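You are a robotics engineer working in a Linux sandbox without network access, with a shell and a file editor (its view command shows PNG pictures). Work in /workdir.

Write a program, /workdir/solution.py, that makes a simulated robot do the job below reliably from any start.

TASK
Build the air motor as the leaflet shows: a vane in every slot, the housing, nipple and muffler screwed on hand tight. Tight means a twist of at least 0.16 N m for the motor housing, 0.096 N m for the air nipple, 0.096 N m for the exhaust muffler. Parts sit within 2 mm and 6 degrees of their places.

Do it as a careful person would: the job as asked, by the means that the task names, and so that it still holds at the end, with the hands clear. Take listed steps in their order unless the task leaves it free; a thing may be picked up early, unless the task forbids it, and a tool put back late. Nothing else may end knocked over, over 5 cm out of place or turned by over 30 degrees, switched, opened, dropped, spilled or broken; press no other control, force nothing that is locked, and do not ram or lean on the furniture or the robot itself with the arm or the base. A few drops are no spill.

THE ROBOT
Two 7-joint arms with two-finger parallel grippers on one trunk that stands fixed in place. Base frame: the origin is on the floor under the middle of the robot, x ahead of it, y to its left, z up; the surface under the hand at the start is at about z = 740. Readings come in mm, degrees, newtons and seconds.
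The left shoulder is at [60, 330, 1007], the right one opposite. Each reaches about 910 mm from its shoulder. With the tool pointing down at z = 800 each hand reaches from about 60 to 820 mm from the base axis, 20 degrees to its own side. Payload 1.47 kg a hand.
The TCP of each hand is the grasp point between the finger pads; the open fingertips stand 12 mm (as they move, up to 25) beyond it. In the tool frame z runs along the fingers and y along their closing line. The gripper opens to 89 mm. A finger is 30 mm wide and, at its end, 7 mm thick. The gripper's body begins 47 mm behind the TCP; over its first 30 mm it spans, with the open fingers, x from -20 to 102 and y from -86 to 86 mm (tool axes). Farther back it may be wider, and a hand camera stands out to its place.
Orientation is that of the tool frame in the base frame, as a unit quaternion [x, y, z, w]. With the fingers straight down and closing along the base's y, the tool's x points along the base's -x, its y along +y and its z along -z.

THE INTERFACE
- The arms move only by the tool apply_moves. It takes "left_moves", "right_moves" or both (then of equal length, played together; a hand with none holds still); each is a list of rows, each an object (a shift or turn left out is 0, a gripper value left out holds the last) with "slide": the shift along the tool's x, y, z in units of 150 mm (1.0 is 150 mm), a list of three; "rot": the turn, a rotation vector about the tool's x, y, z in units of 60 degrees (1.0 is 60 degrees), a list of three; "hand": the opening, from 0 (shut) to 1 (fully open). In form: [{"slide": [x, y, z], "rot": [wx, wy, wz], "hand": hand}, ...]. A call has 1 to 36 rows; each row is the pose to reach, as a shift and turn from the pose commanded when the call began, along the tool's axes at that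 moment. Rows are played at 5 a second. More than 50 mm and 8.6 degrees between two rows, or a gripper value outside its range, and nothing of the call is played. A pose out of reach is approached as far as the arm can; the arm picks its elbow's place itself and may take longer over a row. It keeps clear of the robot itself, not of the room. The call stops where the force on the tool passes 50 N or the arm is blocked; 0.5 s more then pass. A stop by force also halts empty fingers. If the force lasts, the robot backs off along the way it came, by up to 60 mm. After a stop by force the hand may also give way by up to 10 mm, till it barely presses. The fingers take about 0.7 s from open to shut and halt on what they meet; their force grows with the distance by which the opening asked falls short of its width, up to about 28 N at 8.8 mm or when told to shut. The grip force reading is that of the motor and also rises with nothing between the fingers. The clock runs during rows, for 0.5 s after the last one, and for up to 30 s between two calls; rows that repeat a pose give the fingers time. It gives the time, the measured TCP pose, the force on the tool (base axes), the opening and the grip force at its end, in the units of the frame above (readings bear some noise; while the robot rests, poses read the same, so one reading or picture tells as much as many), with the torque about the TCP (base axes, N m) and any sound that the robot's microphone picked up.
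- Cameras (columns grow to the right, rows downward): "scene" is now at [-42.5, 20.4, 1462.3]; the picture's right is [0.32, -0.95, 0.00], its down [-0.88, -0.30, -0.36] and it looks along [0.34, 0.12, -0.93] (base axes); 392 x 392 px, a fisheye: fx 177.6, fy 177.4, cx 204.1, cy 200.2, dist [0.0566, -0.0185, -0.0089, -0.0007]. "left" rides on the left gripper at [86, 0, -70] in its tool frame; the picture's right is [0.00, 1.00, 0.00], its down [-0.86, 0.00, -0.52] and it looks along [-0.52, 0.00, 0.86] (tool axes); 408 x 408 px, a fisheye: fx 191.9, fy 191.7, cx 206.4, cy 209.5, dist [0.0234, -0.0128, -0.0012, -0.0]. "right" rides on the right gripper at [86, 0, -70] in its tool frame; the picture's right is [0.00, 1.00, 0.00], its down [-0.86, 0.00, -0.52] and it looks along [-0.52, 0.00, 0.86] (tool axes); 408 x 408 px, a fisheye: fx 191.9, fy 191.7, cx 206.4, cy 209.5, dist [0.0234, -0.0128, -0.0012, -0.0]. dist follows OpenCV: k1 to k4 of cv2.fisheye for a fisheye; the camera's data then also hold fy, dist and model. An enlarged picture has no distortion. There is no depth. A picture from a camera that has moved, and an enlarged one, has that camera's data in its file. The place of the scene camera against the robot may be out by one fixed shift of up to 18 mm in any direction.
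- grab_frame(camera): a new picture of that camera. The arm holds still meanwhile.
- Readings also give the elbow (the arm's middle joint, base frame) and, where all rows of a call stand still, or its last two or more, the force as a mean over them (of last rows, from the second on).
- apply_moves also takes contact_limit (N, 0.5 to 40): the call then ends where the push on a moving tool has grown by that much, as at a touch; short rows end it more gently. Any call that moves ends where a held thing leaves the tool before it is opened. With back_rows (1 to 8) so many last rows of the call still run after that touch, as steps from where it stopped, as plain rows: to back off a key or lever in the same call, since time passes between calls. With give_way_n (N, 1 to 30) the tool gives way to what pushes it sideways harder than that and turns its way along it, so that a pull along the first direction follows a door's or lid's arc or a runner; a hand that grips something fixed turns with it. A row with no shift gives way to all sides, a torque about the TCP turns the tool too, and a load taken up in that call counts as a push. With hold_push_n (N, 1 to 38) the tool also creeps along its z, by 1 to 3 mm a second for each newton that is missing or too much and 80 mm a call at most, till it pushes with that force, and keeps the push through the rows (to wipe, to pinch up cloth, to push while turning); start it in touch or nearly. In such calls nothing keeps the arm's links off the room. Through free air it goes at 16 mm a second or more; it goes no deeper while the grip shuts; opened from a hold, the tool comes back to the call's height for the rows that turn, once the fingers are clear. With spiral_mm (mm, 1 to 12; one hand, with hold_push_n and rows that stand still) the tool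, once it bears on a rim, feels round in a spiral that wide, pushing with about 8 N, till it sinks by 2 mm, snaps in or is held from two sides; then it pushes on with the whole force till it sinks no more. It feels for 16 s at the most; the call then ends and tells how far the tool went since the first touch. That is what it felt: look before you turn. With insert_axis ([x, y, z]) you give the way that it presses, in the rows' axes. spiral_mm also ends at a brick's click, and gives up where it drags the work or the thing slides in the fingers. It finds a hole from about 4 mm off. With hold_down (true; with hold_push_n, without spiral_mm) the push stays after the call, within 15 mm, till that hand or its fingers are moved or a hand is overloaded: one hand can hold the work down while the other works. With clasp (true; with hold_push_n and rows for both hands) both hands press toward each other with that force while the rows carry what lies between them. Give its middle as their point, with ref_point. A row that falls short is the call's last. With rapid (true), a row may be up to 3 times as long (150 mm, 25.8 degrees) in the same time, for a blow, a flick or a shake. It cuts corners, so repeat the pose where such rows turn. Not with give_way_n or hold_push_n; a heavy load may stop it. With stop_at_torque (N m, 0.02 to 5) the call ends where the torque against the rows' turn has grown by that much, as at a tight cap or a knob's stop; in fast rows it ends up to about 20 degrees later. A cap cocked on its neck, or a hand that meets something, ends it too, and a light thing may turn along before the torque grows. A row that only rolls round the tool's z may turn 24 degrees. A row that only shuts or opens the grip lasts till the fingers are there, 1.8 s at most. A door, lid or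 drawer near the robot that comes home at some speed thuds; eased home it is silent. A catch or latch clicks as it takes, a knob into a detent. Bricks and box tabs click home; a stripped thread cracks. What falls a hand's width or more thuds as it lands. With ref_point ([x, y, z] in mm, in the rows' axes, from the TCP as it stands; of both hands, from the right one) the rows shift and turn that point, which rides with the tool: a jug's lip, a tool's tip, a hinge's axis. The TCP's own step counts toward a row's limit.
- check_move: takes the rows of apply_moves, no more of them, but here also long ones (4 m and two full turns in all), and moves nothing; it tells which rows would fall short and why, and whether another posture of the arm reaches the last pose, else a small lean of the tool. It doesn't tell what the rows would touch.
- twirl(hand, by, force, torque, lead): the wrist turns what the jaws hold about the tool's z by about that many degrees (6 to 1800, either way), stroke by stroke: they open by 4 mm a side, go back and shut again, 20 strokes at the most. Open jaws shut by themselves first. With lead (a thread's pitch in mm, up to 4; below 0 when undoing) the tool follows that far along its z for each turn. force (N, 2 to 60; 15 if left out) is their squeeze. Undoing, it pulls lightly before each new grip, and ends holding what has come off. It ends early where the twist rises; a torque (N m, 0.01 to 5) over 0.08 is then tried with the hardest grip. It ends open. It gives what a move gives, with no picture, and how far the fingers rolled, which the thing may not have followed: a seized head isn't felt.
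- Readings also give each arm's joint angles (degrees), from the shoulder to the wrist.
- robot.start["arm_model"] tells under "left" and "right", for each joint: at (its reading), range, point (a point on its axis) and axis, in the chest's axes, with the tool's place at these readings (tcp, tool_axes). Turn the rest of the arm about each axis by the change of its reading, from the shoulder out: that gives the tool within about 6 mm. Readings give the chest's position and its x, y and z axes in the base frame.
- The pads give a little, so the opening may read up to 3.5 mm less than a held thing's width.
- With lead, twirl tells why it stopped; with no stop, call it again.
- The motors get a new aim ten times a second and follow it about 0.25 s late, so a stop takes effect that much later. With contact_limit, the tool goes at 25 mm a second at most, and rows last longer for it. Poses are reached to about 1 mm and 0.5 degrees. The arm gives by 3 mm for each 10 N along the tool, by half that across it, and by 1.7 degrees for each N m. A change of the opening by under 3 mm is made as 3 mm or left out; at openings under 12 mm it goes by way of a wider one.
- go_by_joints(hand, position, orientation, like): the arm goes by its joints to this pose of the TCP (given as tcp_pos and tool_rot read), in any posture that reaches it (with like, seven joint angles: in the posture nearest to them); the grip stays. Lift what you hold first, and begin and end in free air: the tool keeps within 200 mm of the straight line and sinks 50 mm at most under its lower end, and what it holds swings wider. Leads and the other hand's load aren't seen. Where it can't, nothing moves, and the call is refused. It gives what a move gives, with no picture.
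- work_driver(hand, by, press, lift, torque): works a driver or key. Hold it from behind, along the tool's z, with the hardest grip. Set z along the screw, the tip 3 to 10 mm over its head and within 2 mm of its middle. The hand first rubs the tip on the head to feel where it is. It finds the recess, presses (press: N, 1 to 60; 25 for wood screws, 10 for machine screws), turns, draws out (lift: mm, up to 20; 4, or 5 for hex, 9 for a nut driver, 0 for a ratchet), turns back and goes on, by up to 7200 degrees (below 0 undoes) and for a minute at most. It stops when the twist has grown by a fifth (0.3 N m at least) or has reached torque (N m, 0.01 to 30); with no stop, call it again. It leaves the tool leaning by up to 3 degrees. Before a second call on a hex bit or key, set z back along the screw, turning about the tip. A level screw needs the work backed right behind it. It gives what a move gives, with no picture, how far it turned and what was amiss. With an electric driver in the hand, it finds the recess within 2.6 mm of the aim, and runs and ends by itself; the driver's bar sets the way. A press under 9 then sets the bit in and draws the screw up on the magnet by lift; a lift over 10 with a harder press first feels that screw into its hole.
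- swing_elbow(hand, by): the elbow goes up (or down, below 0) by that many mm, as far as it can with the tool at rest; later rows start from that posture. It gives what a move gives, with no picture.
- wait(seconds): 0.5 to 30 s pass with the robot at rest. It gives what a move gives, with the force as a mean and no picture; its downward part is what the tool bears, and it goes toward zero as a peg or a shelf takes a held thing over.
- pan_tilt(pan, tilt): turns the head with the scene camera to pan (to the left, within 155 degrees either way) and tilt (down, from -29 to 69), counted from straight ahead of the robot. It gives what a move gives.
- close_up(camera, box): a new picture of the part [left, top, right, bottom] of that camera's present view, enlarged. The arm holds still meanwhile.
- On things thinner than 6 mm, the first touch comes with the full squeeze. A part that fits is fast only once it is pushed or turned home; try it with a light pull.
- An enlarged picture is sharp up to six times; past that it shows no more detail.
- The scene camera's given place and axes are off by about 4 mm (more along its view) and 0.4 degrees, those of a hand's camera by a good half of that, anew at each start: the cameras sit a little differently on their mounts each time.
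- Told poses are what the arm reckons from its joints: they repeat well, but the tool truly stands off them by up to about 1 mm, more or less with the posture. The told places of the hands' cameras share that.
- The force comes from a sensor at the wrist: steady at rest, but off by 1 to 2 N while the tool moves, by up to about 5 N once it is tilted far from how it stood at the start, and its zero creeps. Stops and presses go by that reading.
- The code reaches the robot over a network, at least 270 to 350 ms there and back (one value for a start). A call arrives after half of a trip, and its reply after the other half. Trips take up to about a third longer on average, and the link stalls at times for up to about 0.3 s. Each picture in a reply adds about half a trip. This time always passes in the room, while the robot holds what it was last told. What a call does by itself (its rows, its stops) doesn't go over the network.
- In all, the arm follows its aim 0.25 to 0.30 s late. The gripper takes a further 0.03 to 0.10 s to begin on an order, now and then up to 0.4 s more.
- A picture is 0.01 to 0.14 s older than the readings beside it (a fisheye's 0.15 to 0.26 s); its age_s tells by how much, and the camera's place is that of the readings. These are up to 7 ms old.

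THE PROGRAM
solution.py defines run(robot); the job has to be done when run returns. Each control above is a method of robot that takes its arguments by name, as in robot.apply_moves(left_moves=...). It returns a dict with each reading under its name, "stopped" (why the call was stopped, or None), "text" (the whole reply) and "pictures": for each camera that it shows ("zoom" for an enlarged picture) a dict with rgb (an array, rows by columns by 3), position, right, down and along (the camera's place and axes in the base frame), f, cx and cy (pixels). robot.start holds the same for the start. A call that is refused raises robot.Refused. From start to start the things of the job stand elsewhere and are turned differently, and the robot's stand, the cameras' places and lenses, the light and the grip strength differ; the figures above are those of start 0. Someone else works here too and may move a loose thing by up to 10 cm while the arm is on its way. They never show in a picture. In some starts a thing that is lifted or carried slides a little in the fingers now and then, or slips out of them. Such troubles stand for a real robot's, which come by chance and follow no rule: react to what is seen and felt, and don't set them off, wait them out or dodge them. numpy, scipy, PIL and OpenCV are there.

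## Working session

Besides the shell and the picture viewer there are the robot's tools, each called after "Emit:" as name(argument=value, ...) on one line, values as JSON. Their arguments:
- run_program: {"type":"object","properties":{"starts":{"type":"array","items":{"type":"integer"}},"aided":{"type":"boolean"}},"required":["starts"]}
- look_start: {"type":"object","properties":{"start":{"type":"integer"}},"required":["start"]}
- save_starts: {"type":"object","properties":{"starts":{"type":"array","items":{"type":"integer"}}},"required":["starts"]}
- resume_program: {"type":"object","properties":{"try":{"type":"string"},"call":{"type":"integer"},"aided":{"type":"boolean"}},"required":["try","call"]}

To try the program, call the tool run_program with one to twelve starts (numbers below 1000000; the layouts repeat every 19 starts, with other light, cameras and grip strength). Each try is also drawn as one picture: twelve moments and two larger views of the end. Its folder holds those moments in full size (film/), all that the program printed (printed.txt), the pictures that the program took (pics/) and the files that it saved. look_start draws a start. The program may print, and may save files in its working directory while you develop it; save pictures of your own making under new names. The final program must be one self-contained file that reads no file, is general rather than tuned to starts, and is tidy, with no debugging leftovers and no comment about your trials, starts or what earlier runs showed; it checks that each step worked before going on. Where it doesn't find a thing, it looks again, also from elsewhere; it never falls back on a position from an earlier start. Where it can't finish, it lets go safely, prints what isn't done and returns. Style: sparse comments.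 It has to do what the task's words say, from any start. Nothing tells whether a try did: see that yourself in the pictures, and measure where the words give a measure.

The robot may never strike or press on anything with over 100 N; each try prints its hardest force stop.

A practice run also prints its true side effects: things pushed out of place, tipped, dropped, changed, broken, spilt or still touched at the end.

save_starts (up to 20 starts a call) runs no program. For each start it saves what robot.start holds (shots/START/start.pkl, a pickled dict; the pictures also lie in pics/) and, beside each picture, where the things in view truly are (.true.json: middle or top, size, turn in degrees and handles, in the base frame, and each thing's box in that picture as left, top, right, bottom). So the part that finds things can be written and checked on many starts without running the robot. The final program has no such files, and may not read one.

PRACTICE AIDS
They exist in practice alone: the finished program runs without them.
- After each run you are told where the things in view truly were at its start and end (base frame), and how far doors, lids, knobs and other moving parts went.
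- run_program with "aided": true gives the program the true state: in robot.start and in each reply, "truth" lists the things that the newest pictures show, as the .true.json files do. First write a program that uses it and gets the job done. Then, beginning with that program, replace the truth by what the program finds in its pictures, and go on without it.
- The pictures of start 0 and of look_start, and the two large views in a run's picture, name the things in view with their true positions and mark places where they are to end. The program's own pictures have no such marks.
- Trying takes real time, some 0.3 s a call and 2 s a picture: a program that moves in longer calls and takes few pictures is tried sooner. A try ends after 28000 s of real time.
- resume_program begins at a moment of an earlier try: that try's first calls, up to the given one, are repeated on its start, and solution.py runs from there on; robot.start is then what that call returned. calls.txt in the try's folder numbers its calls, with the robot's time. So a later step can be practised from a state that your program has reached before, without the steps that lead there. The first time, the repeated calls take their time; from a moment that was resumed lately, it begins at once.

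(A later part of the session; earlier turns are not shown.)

```bash
cd /workdir && cat src/d_arm.py src/e_cell.py
```

```text
# ---------------------------------------------------------------- arms

FULL_OPENING = 89.0
CAMERA_MOUNT = pose((85.6, 0, -70.2)) @ turn(Y * -31.3) @ turn(Z * 90)
EASY_POSTURE = np.array([0, 10, 0, 110, 0, 90, 0.0])


class Chain:
    """The kinematics of one arm."""

    def __init__(self, start, side):
        model = start['arm_model'][side]
        chest = pose(start['chest position'], np.array(start['chest axes']).T)
        self.at, self.limits = np.array(model['at']), np.array(model['range'])
        self.points = apply(chest, model['point'])
        self.axes = unit(np.array(model['axis']) @ chest[:3, :3].T)
        self.tool = chest @ pose(model['tcp'], np.array(model['tool_axes']).T)
        self.shoulder = self.points[0]

    def forward(self, joints):
        T, points, axes = np.eye(4), [], []
        for point, axis, change in zip(self.points, self.axes, joints - self.at):
            points.append(apply(T, point))
            axes.append(T[:3, :3] @ axis)
            S = turn(axis * change)
            S[:3, 3] = point - S[:3, :3] @ point
            T = T @ S
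        return T @ self.tool, np.array(points), np.array(axes)

    def solve(self, goal):
        """Joint angles for a tool pose, or None where it is out of reach."""
        joints = EASY_POSTURE.copy()
        T, _, axes = self.forward(joints)
        joints[0] = heading(spot(goal) - self.shoulder) * axes[0, 2]
        joints[6] = wrap(yaw_of(goal) - yaw_of(T) - joints[0] * axes[0, 2]) * np.sign(axes[6, 2])
        for _ in range(25):
            T, points, axes = self.forward(joints)
            error = np.r_[(spot(goal) - spot(T)) / 300, np.radians(turn_of(goal @ inv(T)))]
            if norm(error) < 2e-3:
                joints[6] = wrap(joints[6])
                return joints
            J = np.c_[np.cross(axes, spot(T) - points) / 300, axes].T
            change = np.degrees(J.T @ np.linalg.solve(J @ J.T + 1e-3 * np.eye(6), error))
            joints += change * min(1, 25 / abs(change).max())
        return None

    def slack(self, goal):
        """Degrees left to the nearest joint limit; below 0 where the pose is not well within reach."""
        joints = self.solve(pose(4 * unit((spot(goal) - self.shoulder) * [1, 1, 0])) @ goal)
        if joints is None:
            return -1.0
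        return min((joints - self.limits[:, 0]).min(), (self.limits[:, 1] - joints).min())


class Arm:
    def __init__(self, link, side):
        self.link, self.side, self.sign = link, side, 1 if side == 'left' else -1
        self.chain = Chain(link.reading, side)
        self.mount, self.calibrated = CAMERA_MOUNT, False
        self.lens = link.reading['pictures'][side]
        self.home = pose((300, 450 * self.sign, 1000)) @ aim(90 * self.sign)

    def read(self, name):
        return np.array(self.link.reading[f'{self.side}_{name}'], float)

    @property
    def tool(self):
        return pose(self.read('tcp_pos'), Rotation.from_quat(self.read('tool_rot')).as_matrix())

    frame = tool

    @property
    def opening(self):
        return float(self.read('opening'))

    def stretch(self, tool):
        """How far the wrist is from the shoulder at a tool pose."""
        return norm(apply(tool, Z * -260) - self.chain.shoulder)

    def fingers(self, opening=None):
        return fingers_shape(round(self.opening if opening is None else opening)), self.tool

    def look(self, point, radius, masked=(-1, 1)):
        """An enlarged picture of the sphere about a point."""
        Q = apply(inv(self.tool @ self.mount), point)
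        middle = np.array([self.lens['cx'], self.lens['cy']]) + unit(Q[:2]) * self.lens['f'] * math.radians(angle(Q, Z))
        size = self.lens['rgb'].shape[0]
        half = int(np.clip(self.lens['f'] * math.atan2(radius, norm(Q)), 34, size / 2 - 1))
        u, v = np.clip(middle, half, size - half).astype(int).tolist()
        reply = self.link.robot.close_up(camera=self.side, box=[u - half, v - half, u + half, v + half])
        hand = hand_points(round(self.opening))
        fingers = [apply(self.tool, hand[(hand[:, 2] > -22) & (hand[:, 1] * k > 0)]) for k in masked]
        return View(reply['pictures']['zoom'], self.tool @ self.mount, fingers)

    def calibrate(self):
        """Finds where the camera really sits from the outline of the open fingers."""
        tool = self.tool
        views = [self.look(apply(tool, (0, y, 2)), 26, ()) for y in (-47, 47)]
        shifts = grid(*[np.arange(-9, 9.1, 1.0)] * 3) @ tool[:3, :3].T
        scores = sum(view.match(view.edges(OPEN_FINGERS, tool), tool, shifts, 4) for view in views)
        T, score = fit(views, OPEN_FINGERS, pose(shifts[scores.argmax()]) @ tool, (9, 9, 9, 0.25, 0.25, 0.25), reach=1.2)
        if score > 0.7:
            self.mount, self.calibrated = inv(T) @ tool @ self.mount, True

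    def nudge(self, steps, opening=None, **options):
        """Runs through poses given from the last commanded one, one a row; True unless the move was stopped."""
        for first in range(0, len(steps), 36):
            base = inv(steps[first - 1]) if first else np.eye(4)
            rows = [{'slide': (spot(base @ T) / 150).tolist(), 'rot': (turn_of(base @ T) / 60).tolist()}
                    for T in steps[first:first + 36]]
            if opening is not None:
                for row in rows:
                    row['hand'] = min(1.0, opening / FULL_OPENING)
            if self.link.call('apply_moves', **{f'{self.side}_moves': rows}, **options)['stopped']:
                return False
        return True

    def play(self, poses, opening=None, **options):
        return self.nudge([inv(self.tool) @ T for T in poses], opening, **options)

    def go(self, poses, opening=None):
        if not self.play(poses, opening):
            raise Trouble(f'the {self.side} arm stopped on its way: {self.link.reading["stopped"]}')

    def route(self, start, goal, step=45.0):
        """Rows from pose to pose, turning the way that keeps the last joint within its range."""
        spin = wrap(yaw_of(goal) - yaw_of(start))
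        ends = [self.chain.solve(T) for T in (start, goal)] if abs(spin) > 25 else [None]
        if all(joints is not None for joints in ends):
            wrist = (ends[1][6] - ends[0][6]) * self.sign
            spin = wrist + wrap(spin - wrist)
        lean = turn_of(inv(turn(Z * spin) @ start) @ goal)
        way = spot(goal) - spot(start)
        count = max(1, math.ceil(norm(way) / step), math.ceil((abs(spin) + norm(lean)) / 8))
        return [pose(spot(start) + t * way, (turn(Z * spin * t) @ start @ turn(lean * t))[:3, :3])
                for t in np.arange(1, count + 1) / count]

    def move(self, goal, opening=None, step=45.0, rest=0, **options):
        return self.play(self.route(self.tool, goal, step) + [goal] * rest, opening, **options)

    def lift(self, height, step, rest=0):
        goal = shift(z=height) @ self.tool
        self.go(self.route(self.tool, goal, step) + [goal] * rest)

    def settle(self, goal, within=0.2, tries=4, **options):
        """Repeats a move till the readings agree with it, since the joints ignore very small steps."""
        for _ in range(tries):
            error = spot(goal) - spot(self.tool)
            if norm(error * [1, 1, 0.5]) < within and norm(turn_of(inv(self.tool) @ goal)) < 0.35:
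                break
            if not self.move(goal, rest=1, **options):
                return False
        return True

    def grip(self, opening):
        self.nudge([np.eye(4)], opening)
        return self.opening

    def unfold(self):
        """Goes to the waiting place, in the posture with the widest reach."""
        self.link.call('go_by_joints', hand=self.side, position=spot(self.home).tolist(),
                       orientation=Rotation.from_matrix(self.home[:3, :3]).as_quat().tolist(),
                       like=self.chain.solve(self.home).tolist())


class Link:
    """The robot and its latest readings."""

    def __init__(self, robot):
        self.robot, self.reading = robot, robot.start

    def call(self, name, **arguments):
        self.reading = getattr(self.robot, name)(**arguments)
        return self.reading


# ---------------------------------------------------------------- the bench and what is on it

SAFE_HEIGHT = 125.0
LOOSE_PARTS = (HOUSING, PLATE, LINER, ROTOR, MUFFLER, NIPPLE)


class Thing:
    """A shape at a pose; it moves along with its carrier, be that the manifold or a hand."""

    def __init__(self, shape, T, carrier=None):
        self.shape = shape
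        self.put(T, carrier)

    def put(self, T, carrier=None):
        self.carrier, self.local, self.lost = carrier, inv(carrier.frame) @ T if carrier else T, False

    def rests_on(self, base):
        return self is base or isinstance(self.carrier, Thing) and self.carrier.rests_on(base)

    @property
    def frame(self):
        return self.carrier.frame @ self.local if self.carrier else self.local

    @property
    def middle(self):
        return middle_of(self.shape, self.frame)


class Cell:
    """The arms, what they have seen on the bench, and the way between those things."""

    def __init__(self, robot):
        self.link = Link(robot)
        self.arms = [Arm(self.link, side) for side in ('left', 'right')]
        self.bench, self.centre, self.things = 740.0, None, []

    def all(self, shape):
        return [thing for thing in self.things if thing.shape is shape]

    def the(self, shape):
        return self.all(shape)[0]

    def carried(self, carrier):
        return [thing for thing in self.things if thing.carrier is carrier]

    def others(self, *skip):
        return [(thing.shape, thing.frame) for thing in self.things if thing not in skip and not thing.lost]

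    def room(self, points, others):
        """How far each point is from the nearest of the others, up to 30 mm."""
        gaps = np.full(points.shape[:-1], 30.0)
        for shape, T in others:
            near = norm(points - middle_of(shape, T), axis=-1) < math.hypot(shape.radius, shape.height / 2) + 45
            if near.any():
                gaps[near] = np.minimum(gaps[near], shape.distance(apply(inv(T), points[near])))
        return gaps

    def clearance(self, tools, opening, others):
        """For each tool pose the hand's gap to the others and to the bench; farther back it needs more."""
        hand = hand_points(round(opening))
        allowance = np.interp(-hand[:, 2], (-5, 25, 110), (0, 3, 8))
        points = np.array([apply(tool, hand) for tool in tools])
        return (self.room(points, others) - allowance).min(1), (points[..., 2] - self.bench - allowance).min(1)

    def travel(self, arm, goal, opening=None):
        """Goes up, across and down to a tool pose, with the other arm out of the way."""
        for other in self.arms:
            if other is not arm and norm(spot(other.tool) - spot(other.home)) > 20:
                self.transit(other, other.home)
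        self.transit(arm, goal, opening)

    def transit(self, arm, goal, opening=None):
        ends = [apply(thing.local, [(0, 0, -5), (0, 0, thing.shape.height)]) for thing in self.carried(arm)]
        outline = np.vstack([hand_points(20), *ends])

        def raised(T):
            return shift(z=max(0, self.bench + SAFE_HEIGHT - apply(T, outline)[:, 2].min())) @ T

        start, end = raised(arm.tool), raised(goal)
        stands = [(shape, T) for shape, T in self.others() if shape in (LEAFLET, LEAFLET_BACK)]
        for back in (0, 40, 90, 150, 220):
            way = [start, shift(-back) @ start, shift(-back) @ end, end]
            rows = arm.route(*way[1:3])
            free = self.clearance(rows, FULL_OPENING, stands)[0].min() > 12
            if free and all(arm.chain.slack(T) > 0 for T in rows[::3]):
                break
        rows = sum((arm.route(a, b) for a, b in zip(way, way[1:]) if not np.allclose(a, b)), [])
        rise = arm.route(arm.tool, start, 25)
        if opening is not None and rise:
            arm.go(rise)
            rise = []
        arm.go(rise + rows + arm.route(end, goal, 25) + [goal] * 2, opening)

    def see(self, arm, thing, radius=8.0, spread=None, guesses=(np.eye(4),)):
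        """Looks at a thing where it should be, and corrects its pose; False where it isn't there."""
        shape, T = thing.shape, thing.frame
        view = arm.look(thing.middle, math.hypot(shape.radius, shape.height / 3) + radius + 3)
        others = self.others(thing) + [arm.fingers()]
        T, score = locate(view, shape, [T @ S for S in guesses], radius, spread or leeway(T), others)
        note('see', view, thing, T, score, others)
        if score > sure(shape):
            thing.put(T, thing.carrier)
        return score > sure(shape)

    def expect(self, arm, thing, *arguments):
        if not self.see(arm, thing, *arguments):
            thing.lost = thing.carrier is None
            raise Trouble(f'the {thing.shape.name} is not where it was')

    def see_manifold(self, arm):
        self.expect(arm, self.the(MANIFOLD), 6, (6, 6, 2, 0.3, 0.3, 8), [turn(Z * a) for a in (0, -7, 7, -15, 15)])

    def see_held(self, arm, part):
        """Measures how a part sits in the fingers; False where it isn't there."""
        shape, T, axes = part.shape, part.frame, arm.tool[:3, :3]
        view = arm.look(part.middle, math.hypot(shape.radius, shape.height / 2) + 8)
        others, spread = [arm.fingers()], (1.5, 1, 0.6, 0.7, 1.5, 1)
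        T, score = max((fit([view], shape, T, spread, others, reach, axes=axes) for reach in (1, 2.5)),
                       key=lambda item: item[1])
        note('held', view, part, T, score, others)
        if score > sure(shape) - 0.1:
            part.put(T, arm)
        return score > sure(shape) - 0.1

    def on_bench(self, points):
        """Which points lie on the part of the bench where the motor's parts can be."""
        off = points - self.centre
        return (off[..., 0] > -280) & (abs(off[..., 1]) < 540)

    def stations(self):
        """Hands and poses from which the bench around the manifold can be seen."""
        x, y, _ = self.centre
        places = [(arm, -55, dy) for arm in self.arms for dy in (320, 80)]
        places += [(arm, dx, dy) for arm in self.arms[::-1] for dx, dy in ((-150, -20), (-150, 200), (-100, 400))]
        return [(arm, shift(x + dx, y + dy * arm.sign, self.bench + 245) @ aim(90 * arm.sign)) for arm, dx, dy in places]

    def overview(self, arm, station, radius=215):
        self.travel(arm, station, None if self.carried(arm) else FULL_OPENING)
        if not arm.calibrated:
            arm.calibrate()
        return arm.look(np.r_[spot(station)[:2] + (10, 0), self.bench], radius)

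    def pick_out(self, arm, view, shape, known, wanted=None, count=3):
        """The pose of a shape in an overview, checked in a picture of its own; None where it isn't seen."""
        known = known + [arm.fingers()]
        for score, T in detect(view, shape, self.bench, wanted or self.on_bench, known, count):
            if shape in LOOSE_PARTS and score > (0.1 if shape is NIPPLE else 0.25):
                seed = np.r_[middle_of(shape, T)[:2], self.bench]
                close = arm.look(middle_of(shape, T), shape.radius + shape.height / 3 + 25)
                score, T = recognise(close, shape, seed, 22, known)
                note('confirm', close, Thing(shape, T), T, score, known)
            if score > sure(shape):
                return T
        return None

    def find_manifold(self):
        def ahead(points):
            return (abs(points[..., 0] - 620) < 260) & (abs(points[..., 1]) < 330)

        left, right = self.arms
        for arm, x, y in ((left, 520, -30), (right, 520, 60), (left, 480, 150), (right, 480, -150)):
            view = self.overview(arm, shift(x, y, self.bench + 320) @ aim(90 * arm.sign), 300)
            T = self.pick_out(arm, view, MANIFOLD, [], ahead, 6)
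            if T is not None:
                return T
        raise Trouble('the manifold is not to be seen')

    def note_furniture(self, arm, view):
        """Enters the rack and the leaflet stand on an arm's side, and the parts that the rack holds."""
        rack, stand = (VANE_RACK, LEAFLET) if arm.sign > 0 else (BEARING_RACK, LEAFLET_BACK)
        beside = self.centre + Y * 240 * arm.sign
        score, T = find_stand(view, stand, beside + X * 50)
        if not self.all(stand) and score > 0.6:
            self.things.append(Thing(stand, T))
        if not self.all(rack):
            T = self.pick_out(arm, view, rack, self.others(), lambda points: norm(points - beside, axis=-1) < 200)
            if T is not None:
                self.things.append(Thing(rack, T))
                self.things += [Thing(shape, T @ place, self.the(rack)) for shape, place in RACK_PLACES[rack]]

    def survey(self):
        for arm in self.arms:
            arm.unfold()
        self.things = [Thing(MANIFOLD, self.find_manifold())]
        self.centre = spot(self.the(MANIFOLD).frame) * [1, 1, 0] + Z * self.bench
        for arm, station in self.stations():
            view = self.overview(arm, station)
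            self.note_furniture(arm, view)
            for shape in LOOSE_PARTS:
                T = None if self.all(shape) else self.pick_out(arm, view, shape, self.others())
                if T is not None:
                    self.things.append(Thing(shape, T))
            missing = [shape.name for shape in (*LOOSE_PARTS, *RACK_PLACES) if not self.all(shape)]
            if not missing and all(arm.calibrated for arm in self.arms):
                return
        raise Trouble('not found: ' + ', '.join(missing or ['the fingers']))

    def find_again(self, thing):
        """Looks for a lost thing, first around where it was."""
        last = thing.middle
        near = [(arm, pose(np.r_[last[:2] - (dx, 0), self.bench + 245]) @ aim(90 * arm.sign))
                for dx in (30, 110) for arm in sorted(self.arms, key=lambda arm: -arm.sign * last[1])]
        stands = [(shape, T) for shape, T in self.others() if shape in (LEAFLET, LEAFLET_BACK)]
        near = [(arm, T) for arm, T in near if arm.chain.slack(T) > 6 and self.clearance([T], FULL_OPENING, stands)[0] > 12]
        for arm, station in near[:2] + self.stations():
            view = self.overview(arm, station)
            T = self.pick_out(arm, view, thing.shape, self.others(thing, *self.carried(thing)))
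            if T is not None:
                return thing.put(T)
        raise Trouble(f'the {thing.shape.name} is not to be seen')
```

```bash
cd /workdir && cat src/f_plan.py src/g_hands.py
```

```text
# ---------------------------------------------------------------- choosing a hand and a grasp

Grasp = namedtuple('Grasp', 'tool width opening cost')
Plan = namedtuple('Plan', 'arm grasp goal')

# Upright parts: the height of the fingertips on the part, its width there, and the opening to come down with.
HOLDS = {BEARING: (3.5, 26, 36), LINER: (16, 57.7, 70), ROTOR: (54, 9.9, 24), VANE: (27.5, 3, 14),
         PLATE: (7.5, 34, 46), HOUSING: (41, 64.7, 78)}
FITTINGS = (NIPPLE, MUFFLER)
LEANS = {0: 0, 15: 8, -15: 8, 30: 20, -30: 20}


def pinch(point, width, spin, pitch=0.0, along=0.0):
    """Tool pose that has a point between the pads, 5 mm behind their tips and at the given tool x."""
    return pose(point) @ aim(spin, pitch) @ shift(x=-along, z=5 - tip(width))


def upright_grasps(shape):
    level, width, opening = HOLDS[shape]
    for spin, (pitch, cost) in product(range(0, 360, 180 if shape is VANE else 15), LEANS.items()):
        sides = {-9: 0, 9: 12} if shape is VANE else {9 * np.sign(pitch) * (shape in (BEARING, PLATE)): 0}
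        for along, extra in sides.items():
            yield Grasp(pinch(Z * (level + 5), width, spin, pitch, along), width, opening, cost + extra)


def lying_grasps(shape, T, bench):
    """Grasps of a lying fitting by its round top, leaning so that it can be stood up, by its hexagon and by its ends."""
    up, top = heading(T[2, :3]), 11.3 if shape is NIPPLE else 14.5
    tools = []
    for (lean, cost), k in product({30: 0, 37: 0, 45: 2, 53: 5, 60: 8}.items(), (-1, 1)):
        level = 18.5 + 3.5 / math.cos(math.radians(lean)) + (21 - top) * math.tan(math.radians(lean))
        tools.append((pinch(Z * level, top, up + 90 + 90 * k, k * lean, -11.5 * k), top, cost))
    tools += [(pinch(Z * z, 19, up + 90 + 90 * k, k * 90), 19, abs(z - 15) / 3 - 5) for z, k in product((15, 23, 7, 29, 0), (-1, 1))]
    for spin, along, (pitch, cost) in product((90, 270), (0, -9, 9), LEANS.items()):
        over = pinch(middle_of(shape, T), shape.height, heading(T[:3, 2]) + spin, pitch, along)
        tools.append((inv(T) @ over, shape.height, 20 + cost + abs(along)))
    for tool, width, cost in tools:
        hand = hand_points(round(width))
        lowest = apply(T @ tool, hand[hand[:, 2] > 0])[:, 2].min()
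        yield Grasp(inv(T) @ shift(z=bench + 1.5 - lowest) @ T @ tool, width, max(26, width + 10 * (width > 30)), cost)


class Planner:
    """Rates tool poses for the things as they stand now."""

    def __init__(self, cell, *skip):
        self.cell, self.others, self.memory = cell, cell.others(*skip), {}

    def remember(self, rate, tool, detail):
        key = rate.__name__, (np.round(tool * [20, 20, 20, 2]) + 0.0).tobytes(), detail
        if key not in self.memory:
            self.memory[key] = rate(tool, detail)
        return self.memory[key]

    def tightness(self, tool, opening):
        gaps, floor = self.cell.clearance([shift(z=z) @ tool for z in (0, 7, 25, 55, 85)], opening, self.others)
        return 40 / gaps[1:].min() if min(gaps.min(), floor[0]) > 0.7 else math.inf

    def reaches(self, tool, arm):
        return all(arm.chain.slack(shift(z=z) @ tool) > 6 for z in (0, 55))

    def best(self, options, arms=None):
        """The cheapest of the options (cost, [(tool, opening), ...], result) that some arm can work through."""
        rated = []
        for cost, stops, result in options:
            for tool, opening in stops:
                cost += self.remember(self.tightness, tool, opening) if cost < math.inf else 0
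            if cost < math.inf:
                cost += abs(wrap(yaw_of(stops[0][0]) - yaw_of(stops[-1][0]))) / 90
                rated += [(cost + sum(arm.stretch(tool) for tool, _ in stops) / 80, arm, stops, result)
                          for arm in arms or self.cell.arms]
        for _, arm, stops, result in sorted(rated, key=lambda item: item[0]):
            if all(self.remember(self.reaches, tool, arm) for tool, _ in stops):
                return arm, result
        return None, None

    def carry(self, shape, start, goals):
        """A plan to take a shape from a pose to one of the goals (pose, cost), or None."""
        lying = shape in FITTINGS and tilt(start) > 45
        grasps = lying_grasps(shape, start, self.cell.bench) if lying else upright_grasps(shape)
        arm, choice = self.best((grasp.cost + cost, [(start @ grasp.tool, grasp.opening), (goal @ grasp.tool, grasp.width + 8)],
                                 (grasp, goal)) for grasp in grasps for goal, cost in goals)
        return arm and Plan(arm, *choice)


# ---------------------------------------------------------------- picking and placing

class Handling(Cell):
    def seize(self, part, arm, grasp):
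        """Closes a hand on a part, after a last look at it from just above."""
        before = part.frame
        tool = before @ grasp.tool
        top = apply(before, [(0, 0, 0), (0, 0, part.shape.height)])[:, 2].max()
        rise = max(40, top + 25 - apply(tool, Z * tip(grasp.opening))[2])
        self.travel(arm, shift(z=rise) @ tool, grasp.opening)
        self.expect(arm, part, 12, (3, 3, 0.3, 1, 1, 1) if part.shape is VANE else None)
        k = 0 if tilt(before) < 10 else 2
        spin = wrap(heading(part.frame[:3, k]) - heading(before[:3, k])) * bool(part.shape.period)
        if norm(part.middle - middle_of(part.shape, before)) > 7 or abs(spin) > 12:
            raise Trouble(f'the {part.shape.name} has moved')
        tool = pose(part.middle) @ turn(Z * spin) @ pose(-middle_of(part.shape, before)) @ tool
        self.descend(arm, tool, rise - 15)
        width = arm.grip(0)
        note('grip', arm, tool, width)
        if not max(0.4, grasp.width - 5) < width < grasp.width + 2:
            raise Trouble(f'the fingers missed the {part.shape.name}')
        self.take(arm, part)

    def descend(self, arm, tool, height):
        """Comes straight down to a tool pose, feeling for anything in the way."""
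        near, close = shift(z=height) @ tool, shift(z=5) @ tool
        arm.move(near, rest=1)
        arm.settle(near, 0.5)
        arm.play(arm.route(near, close, 5) + arm.route(close, tool, 1.7) + [tool], contact_limit=4)
        note('down', arm, tool)
        if spot(arm.tool)[2] - spot(tool)[2] > 3:
            raise Trouble('the fingers came down on something')
        arm.settle(tool, 0.4, 2, contact_limit=4)

    def take(self, arm, part):
        """Notes that the fingers hold a part; they have pushed it to their middle and squared it up."""
        local = inv(arm.tool) @ part.frame
        middle, axis = middle_of(part.shape, local), local[:3, 2]
        square = turn(np.degrees(np.cross(axis, unit(axis * ([1, 0, 1] if abs(axis[1]) < 0.7 else Y)))))
        part.put(arm.tool @ pose(middle * [1, 0, 1]) @ square @ pose(-middle) @ local, arm)

    def pick(self, part, plan):
        note('plan', part.shape.name, plan.arm.side, show(part.frame @ plan.grasp.tool), show(plan.goal @ plan.grasp.tool))
        self.seize(part, plan.arm, plan.grasp)
        plan.arm.lift(20, 5)

    def check_held(self, arm, part):
        if not self.see_held(arm, part):
            raise Trouble(f'the {part.shape.name} is not in the fingers as it was')

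    def lower(self, arm, part, path, heights):
        """Lowers the held part along path(z), slowly at the given heights; gives the height reached."""
        floor = spot(path(0))[2]
        z, rows = spot(part.frame)[2] - floor, []
        while z > heights[-1]:
            z = max(heights[-1], z - np.clip(min(z - h for h in heights if z > h - 3) / 2, 1, 5))
            rows.append(path(z) @ inv(part.local))
        arm.play(rows + rows[-1:], contact_limit=4)
        note('lower', arm, rows[-1], spot(part.frame)[2] - floor)
        return spot(part.frame)[2] - floor

    def release(self, arm, part, T, carrier=None):
        arm.grip(max(arm.opening + 10, 13))
        part.put(T, carrier)
        arm.lift(45, 8, rest=2)

    def free_places(self, part):
        """Poses in which a part could rest on a clear patch of the bench, the handiest first."""
        T = part.frame
        if tilt(T) > 45:
            rest = pose(-part.middle * [1, 1, 0]) @ T
        else:
            rest = shift(z=self.bench) @ turn(Z * heading(T[:3, 0]))
        places = self.centre * [1, 1, 0] + grid(np.arange(-190, -60, 30), np.arange(-240, 241, 30), [0])
        rooms = self.room(places[:, None] + disc(part.shape.radius + 20, 10) + Z * (self.bench + 5), self.others(part))
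        costs = norm(places - self.centre * [1, 1, 0] + X * 140, axis=1) / 20 - rooms.min(1)
        for k in np.argsort(costs)[:12:3]:
            if rooms[k].min() > 5:
                yield from (pose(places[k]) @ S @ rest for S in spins(part.shape.period and 360, 30))

    def set_down(self, arm, part, T):
        self.travel(arm, shift(z=35) @ T @ inv(part.local))
        self.check_held(arm, part)
        if self.lower(arm, part, lambda z: shift(z=z) @ T, (0, -3)) > 4:
            raise Trouble(f'something is in the way of the {part.shape.name}')
        self.release(arm, part, T)

    def fetch(self, part, goals):
        """Takes a part so that the hand can bring it to one of the goals, by way of the bench if need be."""
        planner = Planner(self, part)
        plan = planner.carry(part.shape, part.frame, goals)
        for T in () if plan else self.free_places(part):
            first = planner.carry(part.shape, part.frame, [(T, 0)])
            plan = first and planner.carry(part.shape, T, goals)
            if plan:
                self.pick(part, first)
                self.set_down(first.arm, part, T)
                break
        if not plan:
            raise Trouble(f'no hand can bring the {part.shape.name} to its place')
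        self.pick(part, plan)
```

```bash
cd /workdir && cat src/h_job.py
```

```text
# ---------------------------------------------------------------- the job

# Heights on the base: of the first look, of the rims that are met, of letting go, and of the seat.
Way = namedtuple('Way', 'hover rims drops seat x swerve', defaults=(0, 0))
LOWER_BEARING = Way(82, (34,), (31.4,), 26)
LINER_WAY = Way(82, (PIN_TOP,), (34,), 34)
ROTOR_WAY = Way(82, (62.4, 34), (26.6,), 26.6, swerve=-1.5)
VANE_WAY = Way(70, (43.2,), (17.1, 22.1, 25.6, 30.6), 7.6, 14.3)
PLATE_WAY = Way(125, (106, PIN_TOP), (70,), 70)
UPPER_BEARING = Way(125, (106, 84.2), (82.2,), 76)
HOUSING_WAY = Way(125, (76, 45, 34), (27.3,), 27.3)
NIPPLE_WAY = Way(50, (DECK,), (17.7,), 17.7, PORT_X)
MUFFLER_WAY = Way(50, (DECK,), (17.7,), 17.7, -PORT_X)

# The part's place and final height, the fingertips' height, the width gripped, the longest stroke and the twist to reach.
Thread = namedtuple('Thread', 'x seat level width opening strokes twist')
THREADS = {HOUSING: Thread(0, 22.6, 64, 64.7, 75, (92, 70, 50, 30), 0.26),
           NIPPLE: Thread(PORT_X, 13.8, 26, 17, 25, (54, 48), 0.16),
           MUFFLER: Thread(-PORT_X, 13.8, 26, 17, 25, (54, 48), 0.16)}
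SPARE_TURN = 10
PROBES = [(0, 0), (0, 0), (0.7, 0), (-0.7, 0), (0, 0.7), (0, -0.7)]


class Job(Handling):
    def places(self, part, way):
        """The base that takes a part, and the poses (with their costs) in which it may be let go there."""
        if part.shape is VANE:
            rotor = self.the(ROTOR)
            free = [S for S in spins(360, 60) if all(angle(S[:3, 0], spot(vane.local) * [1, 1, 0]) > 30
                                                     for vane in self.carried(rotor))]
            return rotor, [(S @ shift(way.x, 0, z) @ F, (z - way.drops[0]) / 2)
                           for S, z, F in product(free, way.drops, spins(360, 180))]
        keyed = part.shape.period == 360
        return self.the(MANIFOLD), [(shift(way.x, 0, way.drops[0]) @ S, 0) for S in spins(0 if keyed else 360, 15)]

    def see_base(self, arm, base):
        self.see_manifold(arm)
        if base.shape is ROTOR:
            base.local = shift(z=ROTOR_WAY.seat) @ turn(Z * heading(base.local[:3, 0]))
            self.expect(arm, base, 2, (1, 1, 0.05, 0.1, 0.1, 8), [turn(Z * a) for a in range(-24, 25, 6)])

    def align(self, arm, part, base, place, within):
        """Brings the held part to a place on the base, going by what the camera sees of both."""
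        for _ in range(3):
            self.see_base(arm, base)
            goal = base.frame @ place @ inv(part.local)
            error = norm(spot(inv(base.frame @ place) @ part.frame)[:2])
            note('align', arm, goal, error)
            if error > within:
                arm.settle(goal, 0.25)
            if error < max(within, 1.0):
                return

    def insert(self, arm, part, way, base, place):
        drop, entry = place[2, 3], way.rims[0] + 5

        def at(z, probe=(0, 0)):
            return shift(*probe, z - drop) @ shift(way.swerve * np.clip((z - 37) / 5, 0, 1)) @ place

        self.travel(arm, base.frame @ at(way.hover) @ inv(part.local))
        self.check_held(arm, part)
        self.align(arm, part, base, at(way.hover), 2)
        for k, probe in enumerate(PROBES):
            arm.go(arm.route(arm.tool, base.frame @ at(entry) @ inv(part.local), 8))
            arm.nudge([np.eye(4)])
            self.check_held(arm, part)
            self.align(arm, part, base, at(entry, probe), 0.25)
            if self.lower(arm, part, lambda z: base.frame @ at(z, probe), (*way.rims, drop - 2)) < drop + 2:
                return self.release(arm, part, base.frame @ at(way.seat), base)
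        raise Trouble(f'the {part.shape.name} does not go in')

    def height_of(self, arm, part):
        """The height at which a mounted part is seen on its base, or None."""
        self.see_base(arm, part.carrier)
        seat, play = part.local, 1.5 if part.shape is VANE else 0.3
        turns = spins(60, 7.5) if part.shape.period == 60 else [np.eye(4)]
        seen = self.see(arm, part, 1, (play, play, 2, 1, 1, 5), [shift(z=z) @ S for z in (0, 2) for S in turns])
        height, spin = part.local[2, 3], heading(part.local[:3, 0])
        part.local = pose(spot(seat)) @ turn(Z * spin) if part.shape.period == 60 else seat
        return height if seen else None

    def mount(self, part, way):
        base, places = self.places(part, way)
        if part.carrier is not base:
            if part.carrier not in self.arms:
                self.fetch(part, [(base.frame @ place, cost) for place, cost in places])
            arm, place = Planner(self, part).best(
                ((cost, [(base.frame @ place @ inv(part.local), part.carrier.opening + 8)], place) for place, cost in places),
                [part.carrier])
            if not arm:
                raise Trouble(f'the hand cannot bring the {part.shape.name} to its place')
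            self.insert(arm, part, way, base, place)
        height = self.height_of(min(self.arms, key=lambda arm: norm(spot(arm.tool) - part.middle)), part)
        note('SEAT', part.shape.name, height, way.seat)
        if height is None or abs(height - way.seat) > 2.5:
            raise Trouble(f'the {part.shape.name} is not on its seat')

    def stroke_plan(self, planner, manifold, thread):
        """The hand, first tool pose on the manifold and length of the strokes that screw a part down."""
        def tool(spin):
            return pinch((thread.x, 0, thread.level + 5), thread.width, spin)

        for stroke in thread.strokes:
            steps = np.linspace(0, stroke + SPARE_TURN, 2 + stroke // 15)
            arm, spin = planner.best((0, [(manifold @ tool(spin - step), thread.opening) for step in steps], spin)
                                     for spin in range(0, 360, 6))
            if arm:
                return arm, tool(spin), stroke
        return None

    def screw(self, part):
        manifold, thread = self.the(MANIFOLD), THREADS[part.shape]
        plan = self.stroke_plan(Planner(self, part), manifold.frame, thread)
        if not plan:
            raise Trouble(f'no hand can turn the {part.shape.name}')
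        arm, first, stroke = plan
        note('strokes', arm.side, yaw_of(manifold.frame @ first), stroke)
        self.travel(arm, manifold.frame @ shift(z=50) @ first, thread.opening)
        self.see_manifold(arm)
        first = manifold.frame @ first
        self.descend(arm, first, 40)
        for _ in range(1600 // stroke):
            zero = arm.read('ft_torque')[2]
            if not thread.width - 4 < arm.grip(thread.width - 4.6) < thread.width + 4:
                raise Trouble(f'the fingers missed the {part.shape.name}')
            rolls = [*np.linspace(6, stroke, 2 + stroke // 22), stroke]
            free = arm.nudge([turn(Z * a) for a in rolls], stop_at_torque=0.08)
            note('stroke', arm.opening, arm.read('ft_torque')[2] - zero, arm.read('ft_force'), free)
            tight = not free and self.tighten(arm, yaw_of(first) - stroke - SPARE_TURN, zero + thread.twist)
            arm.grip(thread.opening)
            if tight:
                break
            if free:
                arm.nudge([turn(Z * -a) for a in rolls])
            arm.settle(first, 0.7)
        else:
            raise Trouble(f'the {part.shape.name} does not get tight')
        arm.lift(50, 8, rest=2)
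        part.local = shift(z=thread.seat - part.local[2, 3]) @ part.local
        height = self.height_of(arm, part)
        note('SEAT', part.shape.name, height, thread.seat)
        if height is None or height > thread.seat + 2:
            raise Trouble(f'the {part.shape.name} is not screwed home')

    def tighten(self, arm, last_yaw, twist):
        """Turns on in small steps with the hardest grip; True once the twist is there."""
        arm.grip(0)
        while wrap(yaw_of(arm.tool) - last_yaw) > 1.5:
            arm.nudge([turn(Z * 2.5)] * 3)
            note('tighten', arm.opening, arm.read('ft_torque')[2], twist)
            if arm.read('ft_torque')[2] > twist:
                return True
        return False

    def place_manifold(self):
        """Slides the manifold a little where the hands could not turn the parts that are screwed on."""
        manifold = self.the(MANIFOLD)
        start, planner = manifold.frame, Planner(self, *self.things)

        def workable(T):
            return all(any(all(planner.reaches(T @ pinch((x, 0, 31), 17, spin + a), arm) for a in (-32, 0, 32))
                           for arm in self.arms) for x, spin in ((PORT_X, 180), (-PORT_X, 0)))

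        if workable(start):
            return
        loose = self.others(*(thing for thing in self.things if thing.rests_on(manifold)))
        outline = grid(np.linspace(-82, 82, 21), np.linspace(-33, 33, 9), [5])
        for step in sorted(disc(130, 7), key=lambda step: (norm(spot(start) + step - self.centre) > 45, norm(step * [1, 4, 0]))):
            goal = pose(step) @ start
            way = np.array([apply(pose(step * t) @ start, outline) for t in (0.5, 1)])
            if self.room(way, loose).min() < 4 or not workable(shift(5) @ goal):
                continue
            grasps = [Grasp(pinch((x, 0, 13), 66, spin, pitch), 66, 80, cost + abs(x) / 30)
                      for x, spin, (pitch, cost) in product((-60, -30, 60), (0, 180), LEANS.items())]
            arm, grasp = Planner(self).best((grasp.cost, [(start @ grasp.tool, 80)], grasp) for grasp in grasps)
            if arm:
                self.seize(manifold, arm, grasp)
                goal = pose((spot(goal) - spot(manifold.frame)) * [1, 1, 0]) @ arm.tool
                arm.play(arm.route(arm.tool, goal, 4) + [goal], contact_limit=15)
                self.release(arm, manifold, manifold.frame)
                return self.see_manifold(arm)
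        raise Trouble('the manifold is out of reach')

    def recover(self):
        for arm in self.arms:
            for part in self.carried(arm):
                if arm.grip(0) < 0.8 or part.shape is MANIFOLD:
                    part.put(part.frame)
                    part.lost = True
            if not self.carried(arm):
                arm.grip(max(arm.opening + 10, 20))

    def persist(self, step, *arguments):
        """Does a step, clearing up and trying again where it goes wrong."""
        for tries_left in range(6)[::-1]:
            try:
                for thing in self.things:
                    if thing.lost:
                        self.find_again(thing)
                if self.things:
                    self.place_manifold()
                return step(*arguments)
            except Trouble as trouble:
                note('TROUBLE', trouble)
                self.recover()
                if not tries_left:
                    raise

    def steps(self):
        bearings = self.all(BEARING)
        yield 'first bearing', self.mount, bearings[0], LOWER_BEARING
        yield 'liner', self.mount, self.the(LINER), LINER_WAY
        yield 'rotor', self.mount, self.the(ROTOR), ROTOR_WAY
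        for k, vane in enumerate(self.all(VANE)[::-1]):
            yield f'vane {k + 1}', self.mount, vane, VANE_WAY
        yield 'end plate', self.mount, self.the(PLATE), PLATE_WAY
        yield 'second bearing', self.mount, bearings[1], UPPER_BEARING
        for shape, way in ((HOUSING, HOUSING_WAY), (NIPPLE, NIPPLE_WAY), (MUFFLER, MUFFLER_WAY)):
            yield f'putting on the {shape.name}', self.mount, self.the(shape), way
            yield f'screwing down the {shape.name}', self.screw, self.the(shape)

    def build(self):
        name = 'finding the parts'
        try:
            if not self.things: self.persist(self.survey)  # dev
            for k, (name, *step) in enumerate(self.steps()):
                if k < DEV.get('done', 0): continue  # dev
                note('STEP', k, name)
                self.persist(*step)
        except Trouble as trouble:
            print(f'Not done: {name} and all after it ({trouble}).')
        for arm in self.arms:
            self.transit(arm, arm.home)
```

```bash
cd /workdir && cat full.py dev.py devrun.py devtools.py fake.py t8.py par.sh
```

```text
import sys; sys.path.insert(0,'/workdir')
import dev; dev.load_run(globals())
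def run(robot):
    c=begin(robot,Job,None)
    try: c.build()
    except Exception: traceback.print_exc(file=LOG); print('CRASH')
    print('steps',DEV.get('done'),'troubles',DEV.get('troubles',0))
    finish()
"""development helpers: load src pieces into a namespace, draw fits"""
import glob,pickle,sys,os
def source():
    return ''.join(open(f).read() for f in sorted(glob.glob('/workdir/src/[a-z]_*.py')))
def load(ns):
    for f in sorted(glob.glob('/workdir/src/[a-z]_*.py')): exec(compile(open(f).read(),f,'exec'),ns)
    exec(compile(open('/workdir/devtools.py').read(),'devtools','exec'),ns)
def load_run(ns):
    load(ns); exec(compile(open('/workdir/devrun.py').read(),'devrun','exec'),ns)
"""logging, state saving and resuming for practice runs (exec'd into the program's namespace)"""
import time,traceback
class Counting:
    def __init__(s,robot,n=0): s._r,s.n=robot,n; s.start=robot.start; s.Refused=robot.Refused
    def __getattr__(s,k):
        f=getattr(s._r,k)
        def g(**a):
            s.n+=1; r=f(**a)
            extra=[l for l in r.get('text','').split('\n') if any(w in l.lower() for w in('sound','heard','thud','crack','click'))]
            if extra: log('SOUND',extra)
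            if r.get('stopped') and 'changed by as much' not in r['stopped'] and 'the torque' not in r['stopped']: log('STOP',r['stopped'][:200])
            return r
        return g
DEV={}
LOG=open('log.txt','w')
def log(*a): print(f"[{DEV['robot'].n} {DEV['cell'].link.reading['t']:.0f}s]",*a,flush=True,file=LOG)
def note(kind,*a):
    if kind in('see','held','confirm'):
        view,thing,T,score,others=a; n=DEV['robot'].n
        d=spot(T)-spot(thing.frame); r=turn_of(T@inv(thing.frame))
        if kind=='held': R=thing.carrier.tool[:3,:3]; d=(middle_of(thing.shape,T)-thing.middle)@R; r=r@R
        if kind=='see' and thing.carrier: d=spot(inv(thing.carrier.frame)@T)
        log(kind,thing.shape.name,f'{score:.2f}',show(T),'d',d,'r',r.round(1))
        Image.fromarray(draw(view,[(thing.shape,T)],2,others,f'{n} {kind} {thing.shape.name} {score:.2f}')).save(f'o{n:03d}.jpg',quality=88)
        DEV.setdefault('views',[]).append((n,kind,thing.shape.name,dump(view),thing.frame,T,[(s.name,S) for s,S in others],[(x.tool,x.opening) for x in DEV['cell'].arms]))
    elif kind in('down','grip','align','lower'):
        arm,goal=a[:2]; st=DEV['cell'].link.reading.get('stopped')
        log(kind,'off',spot(arm.tool)-spot(goal),turn_of(arm.tool@inv(goal)).round(1),'F',arm.read('ft_force'),*[np.round(x,2) for x in a[2:]],st or '')
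    elif kind=='STEP': DEV['done']=a[0]; log('=====',*a); save_state(DEV['cell'])
    elif kind=='TROUBLE': log('TROUBLE',*a); DEV['troubles']=DEV.get('troubles',0)+1
    else: log(kind,*[np.round(x,2) if isinstance(x,(float,np.ndarray)) else x for x in a])
def shape_names(): return {id(v):k for k,v in globals().items() if isinstance(v,Shape)}
def save_state(cell,tag=''):
    N=shape_names(); n=DEV['robot'].n; objs=cell.things+cell.arms
    st=dict(n=n,done=DEV.get('done',0),bench=cell.bench,centre=cell.centre,start=DEV['start'],things=[(N[id(t.shape)],t.local,objs.index(t.carrier) if t.carrier else None,{k:v for k,v in vars(t).items() if k not in('shape','local','carrier')}) for t in cell.things],mounts=[a.mount for a in cell.arms])
    pickle.dump(st,open(f'state{n}.pkl','wb')); log('STATE',tag)
def begin(robot,cls,resume=None):
    st=pickle.load(open('/workdir/runs/'+resume,'rb')) if resume else None
    R=Counting(robot,st['n'] if st else 0); now=robot.start
    if st: R.start=st['start']
    DEV.update(robot=R,start={k:v for k,v in R.start.items() if k!='truth'}); cell=DEV['cell']=cls(R)
    if st:
        cell.link.reading=now; cell.bench=st['bench']; cell.centre=st.get('centre'); DEV['done']=st.get('done',0)
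        cell.things=[Thing(globals()[n],L) for n,L,_,_ in st['things']]; objs=cell.things+cell.arms
        for t,(_,_,c,extra) in zip(cell.things,st['things']): t.carrier=objs[c] if c is not None else None; vars(t).update(extra)
        for a,m in zip(cell.arms,st['mounts']): a.mount=m; a.calibrated=True
    return cell
def finish(): pickle.dump(DEV.get('views',[]),open('views.pkl','wb'))
import pickle
from PIL import Image
np.set_printoptions(precision=2,suppress=True,linewidth=200)
def show(T): return f'[{T[0,3]:.2f} {T[1,3]:.2f} {T[2,3]:.2f}] h{heading(T[:3,0]):.1f} z({np.degrees(T[0,2]):.1f},{np.degrees(T[1,2]):.1f})'
def draw(view,items,k=2,others=(),text=None):
    im=cv2.resize(view.rgb,None,fx=k,fy=k,interpolation=cv2.INTER_CUBIC)
    for i,(shape,T) in enumerate(items):
        rows=view.edges(shape,T,[o for j,o in enumerate(items) if j!=i]+list(others))
        if not len(rows): continue
        P,uv,n=view.trace(rows,T); off,ok=view.nearest_edges(uv,n,2)
        for p,o,e in zip(uv,ok,off):
            cv2.circle(im,tuple(((p+.5)*k*16-8).astype(int).tolist()),14,(0,255,0) if o and abs(e)<1 else (255,0,255),-1,cv2.LINE_AA,4)
    if text: cv2.putText(im,text,(4,12*k),0,.4*k,(255,255,0),1,cv2.LINE_AA)
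    return im
def dump(view): return (dict(rgb=view.rgb,f=view.f,cx=view.centre[0],cy=view.centre[1]),view.camera,[f.astype(np.float32) for f in view.fingers])
def tune(build,p,groups,free,reaches=(3,2,1,.6,.4)):
    """groups: list of [views,T,spread,others]; fits params and the poses jointly"""
    from scipy.optimize import least_squares
    p=dict(p)
    for reach in reaches:
        M=[]; s=build(p)
        for gi,g in enumerate(groups):
            for v in g[0]:
                eye=apply(inv(g[1]),spot(v.camera)); allr=s.outline(eye); vis=v.edges(s,g[1],g[3])
                keep={r.tobytes() for r in vis}; idx=np.array([i for i,r in enumerate(allr) if r.tobytes() in keep],int)
                if len(idx)<5: continue
                P,uv,n=v.trace(allr[idx],g[1]); w=max(2,reach*v.scale(spot(g[1]))); off,ok=v.nearest_edges(uv,n,w)
                base=allr[idx][ok][:,:3]; dP=[]
                for k in free:
                    for h in(1e-4,-1e-4):
                        o=build({**p,k:p[k]+h}).outline(eye)
                        if len(o)==len(allr): break
                    dP.append((o[idx][ok][:,:3]-base)/h)
                M.append((gi,v,base,np.array(dP).reshape(len(free),-1,3),(uv+n*off[:,None])[ok],n[ok],w/3))
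        def poses(x): return [pose(spot(g[1])+d[:3],(turn(d[3:])@g[1])[:3,:3]) for g,d in zip(groups,x[len(free):].reshape(-1,6))]
        def res(x):
            T=poses(x); o=[]
            for gi,v,base,dP,e,n,w in M:
                r=((v.project(apply(T[gi],base+np.tensordot(x[:len(free)],dP,1)))-e)*n).sum(1)
                o.append(np.sign(r)*w*np.sqrt(np.log1p((r/w)**2)))
            return np.concatenate(o+[x[:len(free)]/3]+[3*d/np.array(g[2]) for g,d in zip(groups,x[len(free):].reshape(-1,6))])
        x=least_squares(res,np.zeros(len(free)+6*len(groups)),max_nfev=10).x
        for k,d in zip(free,x): p[k]+=d
        for g,T in zip(groups,poses(x)): g[1]=T
    print({k:round(float(v),2) for k,v in p.items()})
    return p
def note(*a,**k): pass
"""offline cell built from the truth"""
import dev; dev.load(globals())
from layouts import truth
LAY={0:(670,-20),1:(520,-70),2:(620,-20),3:(720,-70),4:(570,130),5:(570,130),6:(570,30),7:(620,130),8:(520,30),9:(620,-70),10:(670,130),11:(570,80),12:(520,-20),13:(620,30),14:(520,80),16:(520,80),15:(620,80),17:(620,-20),18:(670,80)}
ST=dict(enumerate([(150,1),(76,3),(120,-10),(148,2),(82,-8),(69,6),(136,-16),(138,-1),(102,6),(152,-10),(124,1),(144,3),(121,-7),(101,-10),(94,8),(146,-2),(96,8),(85,0),(138,-6)]))
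class R: pass
def cell_of(s,cls=None):
    r=R(); r.start=pickle.load(open(f'/workdir/shots/{s}/start.pkl','rb')); c=(cls or Cell)(r); x,y=LAY[s]
    c.centre=np.array([x,y,740.]); c.things=[Thing(MANIFOLD,shift(x,y,740)@turn(Z*90)),Thing(LEAFLET,shift(x+ST[s][0],y+240,740)@turn(Z*ST[s][1])),Thing(LEAFLET_BACK,shift(x+106,y-240,740))]
    for rack,T in((VANE_RACK,shift(x-110,y+245,740)),(BEARING_RACK,shift(x+10,y-255.5,740))):
        c.things+=[Thing(rack,T)]+[Thing(sh,T@p) for sh,p in RACK_PLACES[rack]]
    N={'motor housing':HOUSING,'end plate':PLATE,'cylinder liner':LINER,'exhaust muffler':MUFFLER,'slotted rotor':ROTOR,'air nipple':NIPPLE}
    for t in truth(s):
        sh=N.get(t['name'])
        if sh and not c.all(sh):
            if t['tilt']<5: T=shift(*t['centre'][:2],740)@turn(Z*(t['yaw']+180))
            else: T=shift(*t['centre'][:2],740+(37.6 if sh is ROTOR else 8.5))@turn(Z*t['yaw'])@turn(X*t['tilt'])@shift(z=-sh.height/2)
            c.things.append(Thing(sh,T))
    return c
from fake import *
import sys,time
def pitch_of(T): return np.degrees(np.arcsin(-T[2,0]))
class Dry(Job):
    o=''
    def seize(s,part,arm,grasp): s.o+=f' SLIDE {arm.side[0]}'; raise StopIteration
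    def pick(s,part,plan):
        a,b=part.frame@plan.grasp.tool,plan.goal@plan.grasp.tool; s.last=plan
        s.o+=f' {part.shape.name[:3]} {plan.arm.side[0]}{yaw_of(a):.0f}>{yaw_of(b):.0f}/{pitch_of(b):.0f}'+('*' if plan.grasp.cost>=12 else '')
    def set_down(s,arm,part,T): part.put(T); s.o+=' =>'
for s in map(int,sys.argv[1:]):
    c=cell_of(s,Dry); M=c.the(MANIFOLD); t=time.time()
    try: c.place_manifold()
    except StopIteration:
        import traceback; L=sys.exc_info()[2].tb_next.tb_frame.f_locals; c.o+=str(L['step']); M.put(L['goal'])
    for name,f,part,*way in c.steps():
        if way:
            base,places=c.places(part,way[0])
            try:
                c.fetch(part,[(base.frame@p,k) for p,k in places]); P=inv(base.frame)@c.last.goal
            except Trouble as e: c.o+=f' {part.shape.name[:3]} NONE'; P=places[0][0]
            P=P.copy(); P[2,3]=way[0].seat; part.put(base.frame@P,base)
        else:
            p=c.stroke_plan(Planner(c,part),M.frame,THREADS[part.shape]); c.o+=f' [{p[0].side[0]}{p[2]}]' if p else ' [NONE]'
            part.local[2,3]=THREADS[part.shape].seat
    print(f'{s}:',c.o,f'{time.time()-t:.0f}s',flush=True)
#!/bin/bash
export OMP_NUM_THREADS=1 OPENBLAS_NUM_THREADS=1
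python3 $1 0 1 2 3 4 5 6 7 8 > /tmp/a.txt 2>&1 &
python3 $1 9 10 11 12 13 14 15 16 17 18 > /tmp/b.txt 2>&1; wait; cat /tmp/a.txt /tmp/b.txt
```

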